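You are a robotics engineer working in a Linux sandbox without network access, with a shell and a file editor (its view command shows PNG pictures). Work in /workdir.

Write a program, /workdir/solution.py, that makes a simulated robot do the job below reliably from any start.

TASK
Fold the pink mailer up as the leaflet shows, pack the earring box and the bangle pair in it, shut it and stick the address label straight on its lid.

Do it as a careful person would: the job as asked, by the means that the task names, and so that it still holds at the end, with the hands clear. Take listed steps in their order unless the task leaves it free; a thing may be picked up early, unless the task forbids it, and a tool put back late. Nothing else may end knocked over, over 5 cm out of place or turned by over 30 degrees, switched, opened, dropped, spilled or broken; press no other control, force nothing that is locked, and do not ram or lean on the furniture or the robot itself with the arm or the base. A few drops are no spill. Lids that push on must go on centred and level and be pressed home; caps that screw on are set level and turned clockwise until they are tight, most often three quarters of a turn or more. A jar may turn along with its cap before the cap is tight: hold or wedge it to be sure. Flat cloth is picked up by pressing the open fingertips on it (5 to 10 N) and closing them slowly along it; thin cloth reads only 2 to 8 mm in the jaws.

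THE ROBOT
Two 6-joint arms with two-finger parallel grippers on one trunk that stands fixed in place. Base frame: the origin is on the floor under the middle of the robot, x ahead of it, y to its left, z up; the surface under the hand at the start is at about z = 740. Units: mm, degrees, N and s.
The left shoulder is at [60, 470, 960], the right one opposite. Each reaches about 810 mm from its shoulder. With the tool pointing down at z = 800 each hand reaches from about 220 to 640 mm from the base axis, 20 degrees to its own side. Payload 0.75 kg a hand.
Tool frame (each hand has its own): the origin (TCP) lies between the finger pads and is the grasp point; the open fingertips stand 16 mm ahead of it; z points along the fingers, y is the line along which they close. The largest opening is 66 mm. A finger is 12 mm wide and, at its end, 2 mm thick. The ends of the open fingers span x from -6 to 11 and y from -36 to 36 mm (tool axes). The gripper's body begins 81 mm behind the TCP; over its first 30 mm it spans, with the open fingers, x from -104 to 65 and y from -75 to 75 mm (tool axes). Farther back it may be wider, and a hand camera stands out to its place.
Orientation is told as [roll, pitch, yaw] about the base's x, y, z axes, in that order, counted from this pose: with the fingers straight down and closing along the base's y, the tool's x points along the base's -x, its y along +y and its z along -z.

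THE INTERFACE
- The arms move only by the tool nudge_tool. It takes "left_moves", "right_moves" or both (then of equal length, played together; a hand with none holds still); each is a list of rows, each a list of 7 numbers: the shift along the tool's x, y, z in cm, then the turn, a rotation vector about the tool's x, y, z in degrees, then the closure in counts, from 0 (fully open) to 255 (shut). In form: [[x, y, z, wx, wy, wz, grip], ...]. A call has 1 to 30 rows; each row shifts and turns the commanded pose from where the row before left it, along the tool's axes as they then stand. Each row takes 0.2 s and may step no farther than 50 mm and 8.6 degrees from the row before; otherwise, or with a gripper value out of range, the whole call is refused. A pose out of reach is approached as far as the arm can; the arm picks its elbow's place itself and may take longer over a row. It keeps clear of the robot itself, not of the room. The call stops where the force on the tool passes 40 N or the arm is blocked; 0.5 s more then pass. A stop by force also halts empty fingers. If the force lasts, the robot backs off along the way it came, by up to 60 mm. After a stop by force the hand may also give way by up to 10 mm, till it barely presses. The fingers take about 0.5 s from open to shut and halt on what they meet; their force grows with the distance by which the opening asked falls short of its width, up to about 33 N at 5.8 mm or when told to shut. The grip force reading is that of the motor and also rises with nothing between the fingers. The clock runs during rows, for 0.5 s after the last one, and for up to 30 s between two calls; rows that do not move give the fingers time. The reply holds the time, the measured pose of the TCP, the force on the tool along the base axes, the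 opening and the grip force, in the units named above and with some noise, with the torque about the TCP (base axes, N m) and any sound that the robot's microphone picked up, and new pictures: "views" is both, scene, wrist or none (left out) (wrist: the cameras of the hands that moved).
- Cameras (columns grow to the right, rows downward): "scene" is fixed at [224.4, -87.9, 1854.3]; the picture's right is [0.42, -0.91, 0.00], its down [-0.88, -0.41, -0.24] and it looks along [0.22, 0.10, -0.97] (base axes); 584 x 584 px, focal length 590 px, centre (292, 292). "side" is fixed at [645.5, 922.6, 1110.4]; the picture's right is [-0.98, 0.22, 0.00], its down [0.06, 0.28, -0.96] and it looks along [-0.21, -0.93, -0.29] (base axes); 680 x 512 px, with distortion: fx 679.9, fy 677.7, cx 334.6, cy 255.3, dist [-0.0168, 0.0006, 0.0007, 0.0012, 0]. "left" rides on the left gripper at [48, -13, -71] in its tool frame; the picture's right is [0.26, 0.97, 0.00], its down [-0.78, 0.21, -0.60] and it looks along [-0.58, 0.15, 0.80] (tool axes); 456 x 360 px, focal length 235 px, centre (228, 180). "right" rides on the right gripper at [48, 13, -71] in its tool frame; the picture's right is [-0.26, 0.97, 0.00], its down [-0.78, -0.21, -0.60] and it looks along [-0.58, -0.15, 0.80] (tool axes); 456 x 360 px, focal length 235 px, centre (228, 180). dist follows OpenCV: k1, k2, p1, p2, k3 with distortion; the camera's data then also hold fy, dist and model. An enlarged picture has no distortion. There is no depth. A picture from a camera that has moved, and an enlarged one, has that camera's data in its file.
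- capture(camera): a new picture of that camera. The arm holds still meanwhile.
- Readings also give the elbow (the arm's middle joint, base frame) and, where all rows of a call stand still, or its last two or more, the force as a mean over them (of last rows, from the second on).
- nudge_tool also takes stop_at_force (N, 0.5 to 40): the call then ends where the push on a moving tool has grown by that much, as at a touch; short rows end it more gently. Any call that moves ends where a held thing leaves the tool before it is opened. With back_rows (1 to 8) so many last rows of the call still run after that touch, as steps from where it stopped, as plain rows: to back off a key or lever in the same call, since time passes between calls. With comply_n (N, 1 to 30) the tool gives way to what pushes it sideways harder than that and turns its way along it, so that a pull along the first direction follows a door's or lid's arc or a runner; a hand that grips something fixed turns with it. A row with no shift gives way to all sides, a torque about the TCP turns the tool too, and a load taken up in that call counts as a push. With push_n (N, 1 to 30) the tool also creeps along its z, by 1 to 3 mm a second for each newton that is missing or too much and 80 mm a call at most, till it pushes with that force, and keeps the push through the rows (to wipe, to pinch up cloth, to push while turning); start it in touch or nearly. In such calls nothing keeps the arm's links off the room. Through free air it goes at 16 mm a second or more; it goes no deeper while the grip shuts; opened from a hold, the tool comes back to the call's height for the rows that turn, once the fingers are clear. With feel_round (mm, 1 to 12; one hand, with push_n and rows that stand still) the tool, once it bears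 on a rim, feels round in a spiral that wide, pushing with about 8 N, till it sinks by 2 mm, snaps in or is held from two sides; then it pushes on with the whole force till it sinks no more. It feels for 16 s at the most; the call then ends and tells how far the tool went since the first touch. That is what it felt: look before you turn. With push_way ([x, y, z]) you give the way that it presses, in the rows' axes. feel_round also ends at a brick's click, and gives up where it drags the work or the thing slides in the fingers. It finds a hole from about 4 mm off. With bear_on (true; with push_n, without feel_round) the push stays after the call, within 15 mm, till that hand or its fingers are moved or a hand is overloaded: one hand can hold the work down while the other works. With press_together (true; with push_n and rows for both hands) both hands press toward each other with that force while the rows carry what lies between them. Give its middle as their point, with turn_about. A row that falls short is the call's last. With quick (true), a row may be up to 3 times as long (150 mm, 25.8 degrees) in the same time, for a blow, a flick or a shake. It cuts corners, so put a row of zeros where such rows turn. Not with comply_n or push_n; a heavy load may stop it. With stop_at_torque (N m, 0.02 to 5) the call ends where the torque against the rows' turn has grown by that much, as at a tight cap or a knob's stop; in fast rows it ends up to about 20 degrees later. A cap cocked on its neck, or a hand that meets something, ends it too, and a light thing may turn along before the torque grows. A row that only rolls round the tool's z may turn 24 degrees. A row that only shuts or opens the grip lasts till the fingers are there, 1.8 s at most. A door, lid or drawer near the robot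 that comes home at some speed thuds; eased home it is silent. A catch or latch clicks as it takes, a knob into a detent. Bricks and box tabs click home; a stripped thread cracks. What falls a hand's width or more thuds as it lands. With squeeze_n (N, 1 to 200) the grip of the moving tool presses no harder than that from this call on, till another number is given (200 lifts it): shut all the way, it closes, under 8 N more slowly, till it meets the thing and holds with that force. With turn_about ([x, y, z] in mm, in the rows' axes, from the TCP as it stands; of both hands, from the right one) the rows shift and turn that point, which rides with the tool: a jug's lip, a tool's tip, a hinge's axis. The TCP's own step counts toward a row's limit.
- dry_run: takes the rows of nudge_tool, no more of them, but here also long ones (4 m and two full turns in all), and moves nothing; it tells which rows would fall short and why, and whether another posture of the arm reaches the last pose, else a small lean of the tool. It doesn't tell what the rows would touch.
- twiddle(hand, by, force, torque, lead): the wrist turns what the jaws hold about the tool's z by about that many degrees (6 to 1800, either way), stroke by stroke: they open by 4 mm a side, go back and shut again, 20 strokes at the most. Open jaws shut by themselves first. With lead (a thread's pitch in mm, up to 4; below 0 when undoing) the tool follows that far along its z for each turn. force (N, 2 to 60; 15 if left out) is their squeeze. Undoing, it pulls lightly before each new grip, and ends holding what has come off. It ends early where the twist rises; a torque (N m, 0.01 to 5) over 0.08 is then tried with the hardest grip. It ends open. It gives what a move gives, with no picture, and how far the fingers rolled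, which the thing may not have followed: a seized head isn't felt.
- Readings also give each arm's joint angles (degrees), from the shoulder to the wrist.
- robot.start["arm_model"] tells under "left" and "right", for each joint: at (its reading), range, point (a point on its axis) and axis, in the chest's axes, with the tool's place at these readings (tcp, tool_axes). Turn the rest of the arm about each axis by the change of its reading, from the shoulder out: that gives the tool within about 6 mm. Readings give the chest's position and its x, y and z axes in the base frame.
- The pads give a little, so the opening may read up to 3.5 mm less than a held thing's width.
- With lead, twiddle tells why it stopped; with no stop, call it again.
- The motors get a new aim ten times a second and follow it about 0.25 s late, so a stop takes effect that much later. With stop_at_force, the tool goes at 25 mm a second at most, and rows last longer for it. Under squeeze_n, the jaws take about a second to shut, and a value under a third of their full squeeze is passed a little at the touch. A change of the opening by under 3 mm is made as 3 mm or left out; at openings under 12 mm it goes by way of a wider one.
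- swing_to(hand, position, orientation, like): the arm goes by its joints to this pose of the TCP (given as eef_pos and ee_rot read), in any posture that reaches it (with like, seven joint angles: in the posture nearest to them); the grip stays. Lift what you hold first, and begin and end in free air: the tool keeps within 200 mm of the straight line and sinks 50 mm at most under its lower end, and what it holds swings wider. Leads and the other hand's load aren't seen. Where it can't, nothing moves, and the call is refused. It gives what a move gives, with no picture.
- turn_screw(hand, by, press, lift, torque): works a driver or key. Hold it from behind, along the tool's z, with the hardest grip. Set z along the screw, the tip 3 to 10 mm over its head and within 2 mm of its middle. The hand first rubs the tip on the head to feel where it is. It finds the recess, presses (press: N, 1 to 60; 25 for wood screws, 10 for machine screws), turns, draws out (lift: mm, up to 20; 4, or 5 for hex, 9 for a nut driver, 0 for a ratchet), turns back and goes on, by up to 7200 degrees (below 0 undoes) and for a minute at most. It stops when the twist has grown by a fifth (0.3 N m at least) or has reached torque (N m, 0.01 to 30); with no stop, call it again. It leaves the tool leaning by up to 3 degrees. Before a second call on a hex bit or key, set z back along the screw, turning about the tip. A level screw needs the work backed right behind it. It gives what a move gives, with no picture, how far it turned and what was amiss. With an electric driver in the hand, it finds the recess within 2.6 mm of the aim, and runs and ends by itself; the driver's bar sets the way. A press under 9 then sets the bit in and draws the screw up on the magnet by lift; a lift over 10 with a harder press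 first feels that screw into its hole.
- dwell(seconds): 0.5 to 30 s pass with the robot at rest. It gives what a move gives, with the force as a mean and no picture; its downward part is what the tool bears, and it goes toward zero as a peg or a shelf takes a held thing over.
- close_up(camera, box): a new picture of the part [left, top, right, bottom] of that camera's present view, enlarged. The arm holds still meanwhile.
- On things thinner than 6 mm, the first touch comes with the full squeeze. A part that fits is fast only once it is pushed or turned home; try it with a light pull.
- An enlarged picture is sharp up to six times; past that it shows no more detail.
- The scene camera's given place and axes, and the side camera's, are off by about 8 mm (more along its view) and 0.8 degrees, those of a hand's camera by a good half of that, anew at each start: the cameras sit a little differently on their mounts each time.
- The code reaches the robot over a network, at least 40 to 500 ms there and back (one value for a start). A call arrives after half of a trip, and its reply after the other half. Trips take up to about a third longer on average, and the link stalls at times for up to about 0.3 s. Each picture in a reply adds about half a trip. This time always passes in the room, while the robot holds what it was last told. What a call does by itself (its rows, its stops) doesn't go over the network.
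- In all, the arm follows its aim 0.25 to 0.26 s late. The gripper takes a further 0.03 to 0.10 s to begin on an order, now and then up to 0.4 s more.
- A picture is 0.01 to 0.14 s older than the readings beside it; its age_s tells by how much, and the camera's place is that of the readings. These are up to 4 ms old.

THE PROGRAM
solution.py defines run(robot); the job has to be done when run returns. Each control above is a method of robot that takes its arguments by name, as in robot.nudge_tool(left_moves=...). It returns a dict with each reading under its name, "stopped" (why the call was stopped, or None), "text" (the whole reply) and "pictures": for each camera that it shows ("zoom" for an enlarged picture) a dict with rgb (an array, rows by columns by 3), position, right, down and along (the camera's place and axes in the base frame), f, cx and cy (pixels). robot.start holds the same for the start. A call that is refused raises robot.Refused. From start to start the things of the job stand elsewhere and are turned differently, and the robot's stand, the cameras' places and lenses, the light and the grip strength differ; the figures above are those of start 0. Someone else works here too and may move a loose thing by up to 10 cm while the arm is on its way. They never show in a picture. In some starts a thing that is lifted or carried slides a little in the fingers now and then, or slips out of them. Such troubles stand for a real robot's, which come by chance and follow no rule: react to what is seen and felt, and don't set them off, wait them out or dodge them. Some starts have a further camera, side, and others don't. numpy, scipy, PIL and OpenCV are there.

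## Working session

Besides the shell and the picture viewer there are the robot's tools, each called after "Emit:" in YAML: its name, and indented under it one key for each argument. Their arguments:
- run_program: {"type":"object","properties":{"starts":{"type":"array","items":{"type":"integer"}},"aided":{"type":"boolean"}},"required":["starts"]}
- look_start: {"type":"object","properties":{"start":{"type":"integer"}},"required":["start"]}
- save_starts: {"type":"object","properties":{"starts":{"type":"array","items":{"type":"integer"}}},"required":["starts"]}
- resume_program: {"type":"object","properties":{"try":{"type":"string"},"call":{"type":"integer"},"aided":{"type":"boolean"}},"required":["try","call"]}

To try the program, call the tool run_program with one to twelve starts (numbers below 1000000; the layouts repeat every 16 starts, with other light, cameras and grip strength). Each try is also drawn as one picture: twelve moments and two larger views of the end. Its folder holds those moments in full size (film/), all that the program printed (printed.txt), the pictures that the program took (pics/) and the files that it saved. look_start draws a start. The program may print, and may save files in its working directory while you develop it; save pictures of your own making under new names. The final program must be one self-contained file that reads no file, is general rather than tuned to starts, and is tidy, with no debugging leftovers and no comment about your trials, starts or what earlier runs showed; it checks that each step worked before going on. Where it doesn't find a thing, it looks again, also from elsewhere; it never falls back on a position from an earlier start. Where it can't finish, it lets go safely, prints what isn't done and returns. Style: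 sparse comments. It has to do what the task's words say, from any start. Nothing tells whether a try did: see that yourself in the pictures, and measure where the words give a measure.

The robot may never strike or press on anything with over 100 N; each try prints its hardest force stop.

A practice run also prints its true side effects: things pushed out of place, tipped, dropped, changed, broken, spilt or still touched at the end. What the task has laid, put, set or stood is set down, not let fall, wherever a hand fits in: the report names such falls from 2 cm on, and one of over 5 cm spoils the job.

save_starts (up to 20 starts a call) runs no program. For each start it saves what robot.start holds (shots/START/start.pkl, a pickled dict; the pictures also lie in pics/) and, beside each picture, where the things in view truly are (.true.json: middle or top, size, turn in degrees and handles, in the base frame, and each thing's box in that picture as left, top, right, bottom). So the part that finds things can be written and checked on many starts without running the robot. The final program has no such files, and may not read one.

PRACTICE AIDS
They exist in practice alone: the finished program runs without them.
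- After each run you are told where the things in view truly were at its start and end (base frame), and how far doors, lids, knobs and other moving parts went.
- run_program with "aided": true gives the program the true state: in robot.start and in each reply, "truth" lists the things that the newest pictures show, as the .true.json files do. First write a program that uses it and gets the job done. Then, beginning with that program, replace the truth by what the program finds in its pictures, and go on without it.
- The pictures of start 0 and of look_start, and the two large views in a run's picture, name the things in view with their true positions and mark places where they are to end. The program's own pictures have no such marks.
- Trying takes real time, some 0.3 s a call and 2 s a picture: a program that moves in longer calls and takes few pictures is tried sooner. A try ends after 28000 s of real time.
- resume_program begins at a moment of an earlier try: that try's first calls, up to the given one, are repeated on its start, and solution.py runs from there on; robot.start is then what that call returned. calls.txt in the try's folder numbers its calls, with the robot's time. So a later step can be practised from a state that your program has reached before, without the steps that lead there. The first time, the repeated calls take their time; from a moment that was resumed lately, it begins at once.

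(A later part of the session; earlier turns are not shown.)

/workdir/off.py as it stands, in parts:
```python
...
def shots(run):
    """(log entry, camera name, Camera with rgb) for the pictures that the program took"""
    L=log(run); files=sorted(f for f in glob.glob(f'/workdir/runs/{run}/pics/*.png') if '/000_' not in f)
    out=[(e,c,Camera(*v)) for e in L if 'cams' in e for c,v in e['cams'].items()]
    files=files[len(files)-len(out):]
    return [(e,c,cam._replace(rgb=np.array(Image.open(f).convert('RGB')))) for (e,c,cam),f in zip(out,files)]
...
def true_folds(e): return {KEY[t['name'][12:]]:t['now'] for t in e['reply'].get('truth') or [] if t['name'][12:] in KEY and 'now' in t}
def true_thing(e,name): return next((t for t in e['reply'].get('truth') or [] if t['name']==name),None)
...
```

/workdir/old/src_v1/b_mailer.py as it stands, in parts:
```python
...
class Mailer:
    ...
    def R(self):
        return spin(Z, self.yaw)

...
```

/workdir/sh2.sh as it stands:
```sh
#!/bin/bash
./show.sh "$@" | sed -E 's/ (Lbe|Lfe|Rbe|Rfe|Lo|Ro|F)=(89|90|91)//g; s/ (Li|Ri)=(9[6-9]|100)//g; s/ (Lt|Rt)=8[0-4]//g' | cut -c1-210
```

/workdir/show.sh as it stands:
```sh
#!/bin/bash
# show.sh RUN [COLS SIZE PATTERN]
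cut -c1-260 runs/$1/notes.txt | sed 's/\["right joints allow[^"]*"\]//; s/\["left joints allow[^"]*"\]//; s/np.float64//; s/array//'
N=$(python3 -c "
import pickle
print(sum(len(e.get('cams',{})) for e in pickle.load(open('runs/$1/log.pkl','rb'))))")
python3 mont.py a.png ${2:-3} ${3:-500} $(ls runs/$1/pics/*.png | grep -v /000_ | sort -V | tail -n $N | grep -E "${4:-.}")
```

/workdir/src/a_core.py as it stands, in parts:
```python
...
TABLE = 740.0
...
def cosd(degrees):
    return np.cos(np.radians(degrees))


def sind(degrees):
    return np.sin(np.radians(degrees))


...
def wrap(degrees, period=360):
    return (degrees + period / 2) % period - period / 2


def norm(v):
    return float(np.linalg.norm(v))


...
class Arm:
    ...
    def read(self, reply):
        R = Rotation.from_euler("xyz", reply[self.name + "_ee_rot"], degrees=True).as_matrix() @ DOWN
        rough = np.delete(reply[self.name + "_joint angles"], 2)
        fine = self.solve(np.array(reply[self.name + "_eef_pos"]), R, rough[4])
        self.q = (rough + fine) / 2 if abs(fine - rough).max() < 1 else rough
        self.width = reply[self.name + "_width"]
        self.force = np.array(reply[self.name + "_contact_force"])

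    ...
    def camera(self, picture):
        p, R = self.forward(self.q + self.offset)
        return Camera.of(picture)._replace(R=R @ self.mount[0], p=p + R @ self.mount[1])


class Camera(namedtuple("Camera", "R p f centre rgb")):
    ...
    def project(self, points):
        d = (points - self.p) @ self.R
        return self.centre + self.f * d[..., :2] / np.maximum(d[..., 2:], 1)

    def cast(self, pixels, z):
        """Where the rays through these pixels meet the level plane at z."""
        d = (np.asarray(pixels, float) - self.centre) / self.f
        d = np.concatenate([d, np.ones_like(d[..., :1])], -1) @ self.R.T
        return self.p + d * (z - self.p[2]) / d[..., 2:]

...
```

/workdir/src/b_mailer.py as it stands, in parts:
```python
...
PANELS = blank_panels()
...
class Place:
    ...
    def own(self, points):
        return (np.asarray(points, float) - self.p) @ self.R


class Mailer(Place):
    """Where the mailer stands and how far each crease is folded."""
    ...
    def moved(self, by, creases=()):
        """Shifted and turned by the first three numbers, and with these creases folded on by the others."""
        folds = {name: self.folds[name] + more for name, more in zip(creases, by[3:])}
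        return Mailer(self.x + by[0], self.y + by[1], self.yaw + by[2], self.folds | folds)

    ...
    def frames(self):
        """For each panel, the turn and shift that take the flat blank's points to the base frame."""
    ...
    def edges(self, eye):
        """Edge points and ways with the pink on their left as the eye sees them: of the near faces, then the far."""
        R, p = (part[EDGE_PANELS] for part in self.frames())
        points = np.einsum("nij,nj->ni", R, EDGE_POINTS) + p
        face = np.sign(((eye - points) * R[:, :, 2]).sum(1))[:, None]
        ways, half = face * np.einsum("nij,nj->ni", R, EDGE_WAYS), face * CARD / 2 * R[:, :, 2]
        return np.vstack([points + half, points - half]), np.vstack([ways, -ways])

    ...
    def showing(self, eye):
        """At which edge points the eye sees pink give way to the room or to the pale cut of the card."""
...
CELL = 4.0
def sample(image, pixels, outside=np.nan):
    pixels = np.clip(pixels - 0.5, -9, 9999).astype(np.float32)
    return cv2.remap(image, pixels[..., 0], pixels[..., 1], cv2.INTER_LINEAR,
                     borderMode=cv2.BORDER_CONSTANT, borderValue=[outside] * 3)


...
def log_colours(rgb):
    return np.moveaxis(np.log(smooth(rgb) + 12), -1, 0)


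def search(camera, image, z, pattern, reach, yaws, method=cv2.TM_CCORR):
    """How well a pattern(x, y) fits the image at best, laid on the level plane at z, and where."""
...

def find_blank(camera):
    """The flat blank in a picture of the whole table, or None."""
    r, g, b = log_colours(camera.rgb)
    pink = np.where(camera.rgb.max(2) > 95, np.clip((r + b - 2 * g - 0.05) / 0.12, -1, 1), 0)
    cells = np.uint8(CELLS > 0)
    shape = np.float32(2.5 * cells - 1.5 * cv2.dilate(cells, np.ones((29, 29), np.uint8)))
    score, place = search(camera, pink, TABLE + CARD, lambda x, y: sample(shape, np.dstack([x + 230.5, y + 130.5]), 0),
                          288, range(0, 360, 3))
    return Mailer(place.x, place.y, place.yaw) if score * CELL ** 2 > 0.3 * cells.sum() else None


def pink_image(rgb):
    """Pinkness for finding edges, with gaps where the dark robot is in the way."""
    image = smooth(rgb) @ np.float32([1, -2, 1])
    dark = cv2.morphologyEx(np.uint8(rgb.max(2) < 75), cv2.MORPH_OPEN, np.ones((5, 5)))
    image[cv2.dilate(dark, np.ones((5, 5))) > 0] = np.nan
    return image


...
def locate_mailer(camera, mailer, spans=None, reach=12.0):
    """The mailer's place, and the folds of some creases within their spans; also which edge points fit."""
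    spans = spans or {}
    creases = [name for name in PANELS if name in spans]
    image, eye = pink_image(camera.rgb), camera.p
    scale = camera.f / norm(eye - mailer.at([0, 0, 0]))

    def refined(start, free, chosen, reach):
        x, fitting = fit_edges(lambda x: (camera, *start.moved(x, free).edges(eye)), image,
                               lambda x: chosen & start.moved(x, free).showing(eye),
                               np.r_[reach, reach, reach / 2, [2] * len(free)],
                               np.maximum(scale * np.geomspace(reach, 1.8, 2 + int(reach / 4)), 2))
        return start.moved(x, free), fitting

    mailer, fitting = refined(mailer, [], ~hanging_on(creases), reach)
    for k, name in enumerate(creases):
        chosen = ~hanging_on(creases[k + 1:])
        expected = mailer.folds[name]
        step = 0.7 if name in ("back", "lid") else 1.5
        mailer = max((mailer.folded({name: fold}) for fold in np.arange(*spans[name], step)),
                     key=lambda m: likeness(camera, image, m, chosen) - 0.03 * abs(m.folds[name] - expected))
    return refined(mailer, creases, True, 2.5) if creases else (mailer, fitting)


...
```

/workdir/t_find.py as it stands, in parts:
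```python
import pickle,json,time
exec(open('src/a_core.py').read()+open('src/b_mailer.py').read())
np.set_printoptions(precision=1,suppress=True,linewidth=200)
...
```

```bash
cd /workdir; cat runs/044_start4/states.txt; ./sh2.sh 045_start4 4 420
```

```text
pinched 389
above 402
end 402
406 held [-0.3 -2.6 0. ] -1.1213319658207297 0.8974358974358975
406  truth: B=91 Lw=94 lid=92 Rw=94 tuck=88 LABEL [360.0, 14.0, 829.0] [16.8 -5.8 89. ] yaw -91.0 tilt 15 z [821.0, 837.0] size [50.0, 70.0, 0.0] | [-6.3 -3.6 1. ] 1 0
408 held [0.2 0.6 0. ] -0.33855719164182574 0.8974358974358975
408  truth: B=91 Lw=94 lid=92 Rw=94 tuck=88 LABEL [363.0, 14.0, 829.0] [16.7 -2.8 89. ] yaw -90.0 tilt 15 z [821.0, 837.0] size [50.0, 70.0, 0.0] | [-6.3 -3.6 1. ] 1 0
412 low L [20.3 18.6 84.6] miss [2.3 -1.4 -0.4] w 0.0 F [0 0 2] | R [35.7 -23. 82.8] miss [1. 0.1 -0.2] w 0.0 F [2 -1 3] 
415  truth: B=91 Lw=94 lid=92 Rw=94 tuck=88 LABEL [363.0, 13.0, 816.0] [17.7 -2.8 76. ] yaw -90.0 tilt 15 z [808.0, 824.0] size [50.0, 70.0, 0.0] | [-6.3 -3.6 1. ] 1 0
415  TIGHT {'hands': 17}
416 tacked L [20.3 18.6 63.2] miss [6.4 1.7 8.9] w 0.0 F [-1 -1 10] | R [37.3 -19.2 83.3] miss [2.6 3.9 0.3] w 0.0 F [3 -2 4] 
419  truth: B=91 Lw=94 lid=92 Rw=94 tuck=88 LABEL [363.0, 12.0, 814.0] [18.7 -2.7 74. ] yaw -91.0 tilt 43 z [804.0, 824.0] size [50.0, 70.0, 0.0] | [-6.3 -3.6 1. ] 1 0
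419  TIGHT {'hands': 12}
420 open R [36.2 -20.3 89.1] miss [1.4 2.8 0.1] w 13.8 F [-1 1 -2] 
423  truth: B=91 Lw=94 lid=92 Rw=94 tuck=88 LABEL [364.0, 12.0, 818.0] [18.7 -1.7 78. ] yaw -92.0 tilt 28 z [804.0, 831.0] size [50.0, 70.0, 0.0] | [-6.3 -3.6 1. ] 1 0
423  TIGHT {'hands': 14}
424 out R [58.2 -27. 92.1] miss [-0.7 0.7 -1.2] w 13.8 F [-2 1 -2] 
427  truth: B=91 Lw=94 lid=92 Rw=94 tuck=88 LABEL [360.0, 12.0, 805.0] [18.8 -5.7 65. ] yaw -92.0 tilt 4 z [804.0, 807.0] size [50.0, 70.0, 0.0] | [-6.3 -3.6 1. ] 1 0
442 stuck [-8.1 8.7 0. ] -0.9324743116227694 0.6410256410256411
442 end L [-408.6 -84.6 170.6] miss [-0.5 1.7 -2.7] w 35.9 F [0 3 0] ['5.62 times; it has an f, cx and cy of its own']
444  truth: B=91 Lw=94 lid=92 tuck=88 LABEL [353.0, 23.0, 804.0] [ 8.1 -13.1 64. ] yaw -92.0 tilt 3 z [802.0, 806.0] size [50.0, 70.0, 0.0] | [-16.1 -10. 1. ] 1 0
```

View /workdir/a.png

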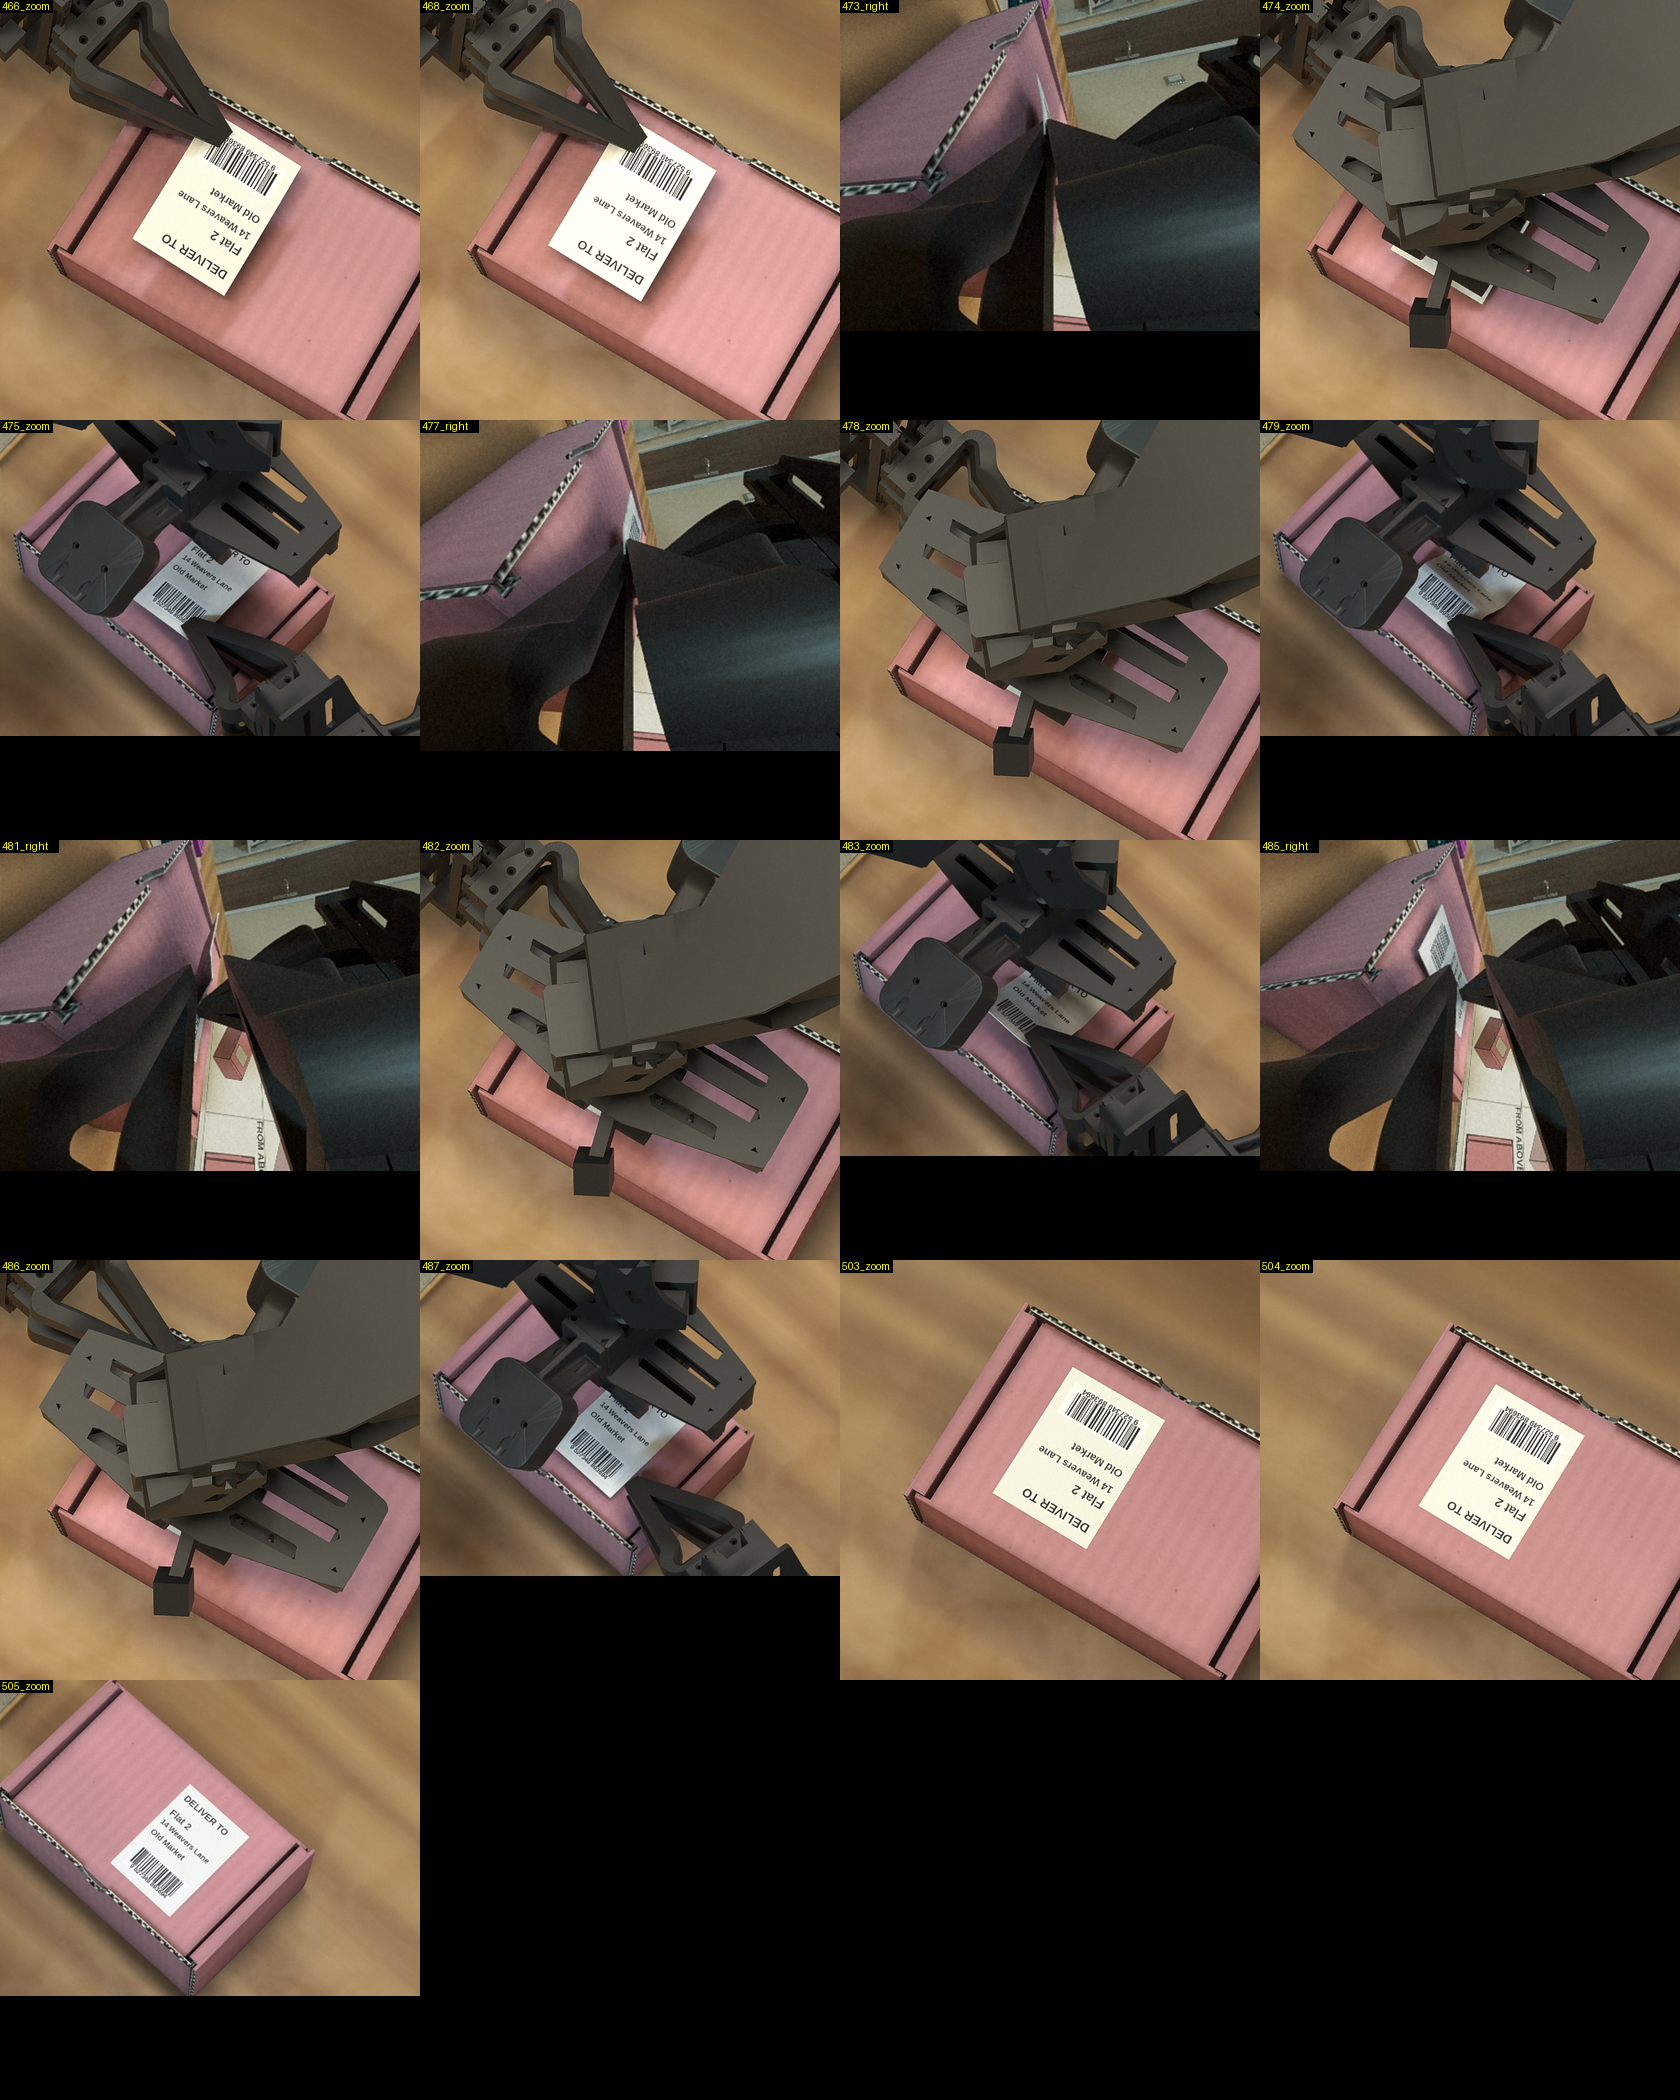

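```bash
cd /workdir; cat t9.py; python3 - <<'E'
s=open('src/b_mailer.py').read()
old=s[s.index('def find_blank'):s.index('def pink_image')]
new='''def find_mailer(camera, mailer):
    """The mailer, folded as it is and seen about as at its last place, anywhere in the picture; or None."""
    cells = np.zeros((700, 700), np.uint8)
    for R, p, (*_, outline) in zip(*mailer.frames(), PANELS.values()):
        shadow = mailer.own(camera.cast(camera.project(outline @ R[:, :2].T + p), TABLE))
        cv2.fillPoly(cells, [np.int32(shadow[:, :2] + 350)], 1)
    shape = np.float32(2.5 * cells - 1.5 * cv2.dilate(cells, np.ones((29, 29), np.uint8)))
    r, g, b = log_colours(camera.rgb)
    pink = np.where(camera.rgb.max(2) > 95, np.clip((r + b - 2 * g - 0.05) / 0.12, -1, 1), 0)
    turns = 180 if mailer.folds["back"] < 45 else 45
    score, place = search(camera, pink, TABLE, lambda x, y: sample(shape, np.dstack([x, y]) + 350.5, 0), 288,
                          mailer.yaw + np.arange(-turns, turns, 3))
    return Mailer(place.x, place.y, place.yaw, mailer.folds) if score * CELL ** 2 > 0.3 * cells.sum() else None


'''
s=s.replace(old,new)
s=s.replace('''within their spans; also which edge points fit."""''','''within their spans; also the share of its edges that fit."""''')
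s=s.replace('''    return refined(mailer, creases, True, 2.5) if creases else (mailer, fitting)
''','''    if creases:
        mailer, fitting = refined(mailer, creases, True, 2.5)
    in_view = np.isfinite(sample(image, camera.project(mailer.edges(eye)[0][None, mailer.showing(eye)])))
    return mailer, len(fitting) / max(in_view.sum(), 60)
''')
open('src/b_mailer.py','w').write(s)
E
cat > t13.py <<'E'
from off import *
import sys
rng=np.random.default_rng(0)
for run in sys.argv[1:]:
    known={}
    for e,c,cam in shots(run):
        known|=true_folds(e); t=true_thing(e,'pink mailer')
        if e.get('args',{}).get('camera')!='scene' or not t or cam.f>2600: continue
        m=Mailer(*t['centre'][:2],t['yaw'],known); good,sh=locate_mailer(cam,m); out=[]
        for d in (25,40,70,100):
            a=rng.uniform(0,360); w=m.moved([d*cosd(a),d*sind(a),rng.uniform(-8,8)]); r,s2=locate_mailer(cam,w); f=find_mailer(cam,w)
            out.append(f'{norm(r.p-good.p):.0f}:{s2:.2f}>'+('None' if f is None else f'{norm(f.p-good.p):.0f},{wrap(f.yaw-good.yaw):.0f}'))
        print(run[:3],e['n'],f'{sh:.2f}',*out)
E
ls runs | tail -22 | tr '\n' ' '
```

```text
from off import *
import re
def cases(run,name='end'):
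    job=state(run,name); looks={}
    for l in open(f'runs/{run}/notes.txt'):
        m=re.match(r'(\d+) look (\S+) (\S+) (\S+) n=\d+(.*)',l)
        if m: looks[int(m[1])]=(float(m[2]),float(m[3]),float(m[4]),m[5])
    F={}; inv={nm(k):k for k in PANELS}; S={e['n']:cam for e,c,cam in shots(run) if c=='zoom'}
    for e in log(run):
        if 'reply' not in e: continue
        if e.get('cams'): F|=true_folds(e)
        if e['n'] in looks and looks[e['n']][3].strip():
            x,y,yaw,sp=looks[e['n']]
            yield e['n'],S[e['n']],Mailer(x+1.5,y-2,yaw+.5,dict(F)),[inv[t.split('=')[0]] for t in sp.split()],sp
SP={'back':(60,100),'front':(0,125),'lid':(-20,60),'tuck':(0,100)}
if __name__=='__main__':
  for run in sys.argv[1:]:
    for n,cam,m,names,old in cases(run):
        t=time.time()
        spans={k:SP.get(k,(-30,130)) for k in names}
        f,fit=locate_mailer(cam,m.folded({k:85 for k in names if k not in('lid',)}),spans)
        print(run,n,old,'|',' '.join(f'{nm(k)}={f.folds[k]:.0f}({m.folds[k]:.0f})' for k in names),len(fit),f'{time.time()-t:.1f}s')
032_start3 032_start4 033_start4 034_start4 035_start4 036_start4 037_start4 038_start4 039_start4 040_start4 041_start4 042_start16 042_start17 042_start18 042_start21 042_start25 042_start27 042_start31 042_start44 043_start4 044_start4 045_start4 
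```

```bash
cd /workdir; python3 t13.py 032_start3 036_start4 039_start4 041_start4 2>&1 | cut -c1-150 | head -60
```

```text
032 3 0.85 40:0.01>1,-0 2:0.59>4,1 39:0.10>1,1 84:0.05>1,1
032 46 0.95 0:0.95>3,1 38:0.02>3,1 81:0.04>3,1 94:0.04>3,1
032 53 0.94 0:0.94>3,1 14:0.20>1,-1 75:0.04>1,0 97:0.05>1,-1
032 82 0.66 0:0.66>1,1 51:0.03>3,-2 69:0.01>1,-1 95:0.07>1,1
032 92 0.60 39:0.02>1,0 31:0.04>1,-0 50:0.05>1,0 115:0.01>1,1
032 114 0.64 11:0.09>2,0 35:0.01>2,1 71:0.02>4,0 125:0.03>5,-1
039 298 0.60 0:0.60>2,0 9:0.40>2,-0 67:0.00>2,-3 108:0.06>9,-2
039 319 0.33 38:0.13>5,-1 37:0.17>4,-1 76:0.07>5,-2 96:0.06>4,-2
039 334 0.45 21:0.24>4,1 32:0.21>4,-1 71:0.02>4,0 88:0.08>2,-1
039 345 0.40 35:0.04>6,-1 56:0.08>2,-1 68:0.02>2,-0 90:0.02>2,-0
041 367 0.40 14:0.27>2,-2 52:0.09>3,-0 74:0.01>3,-1 95:0.00>2,-1
```

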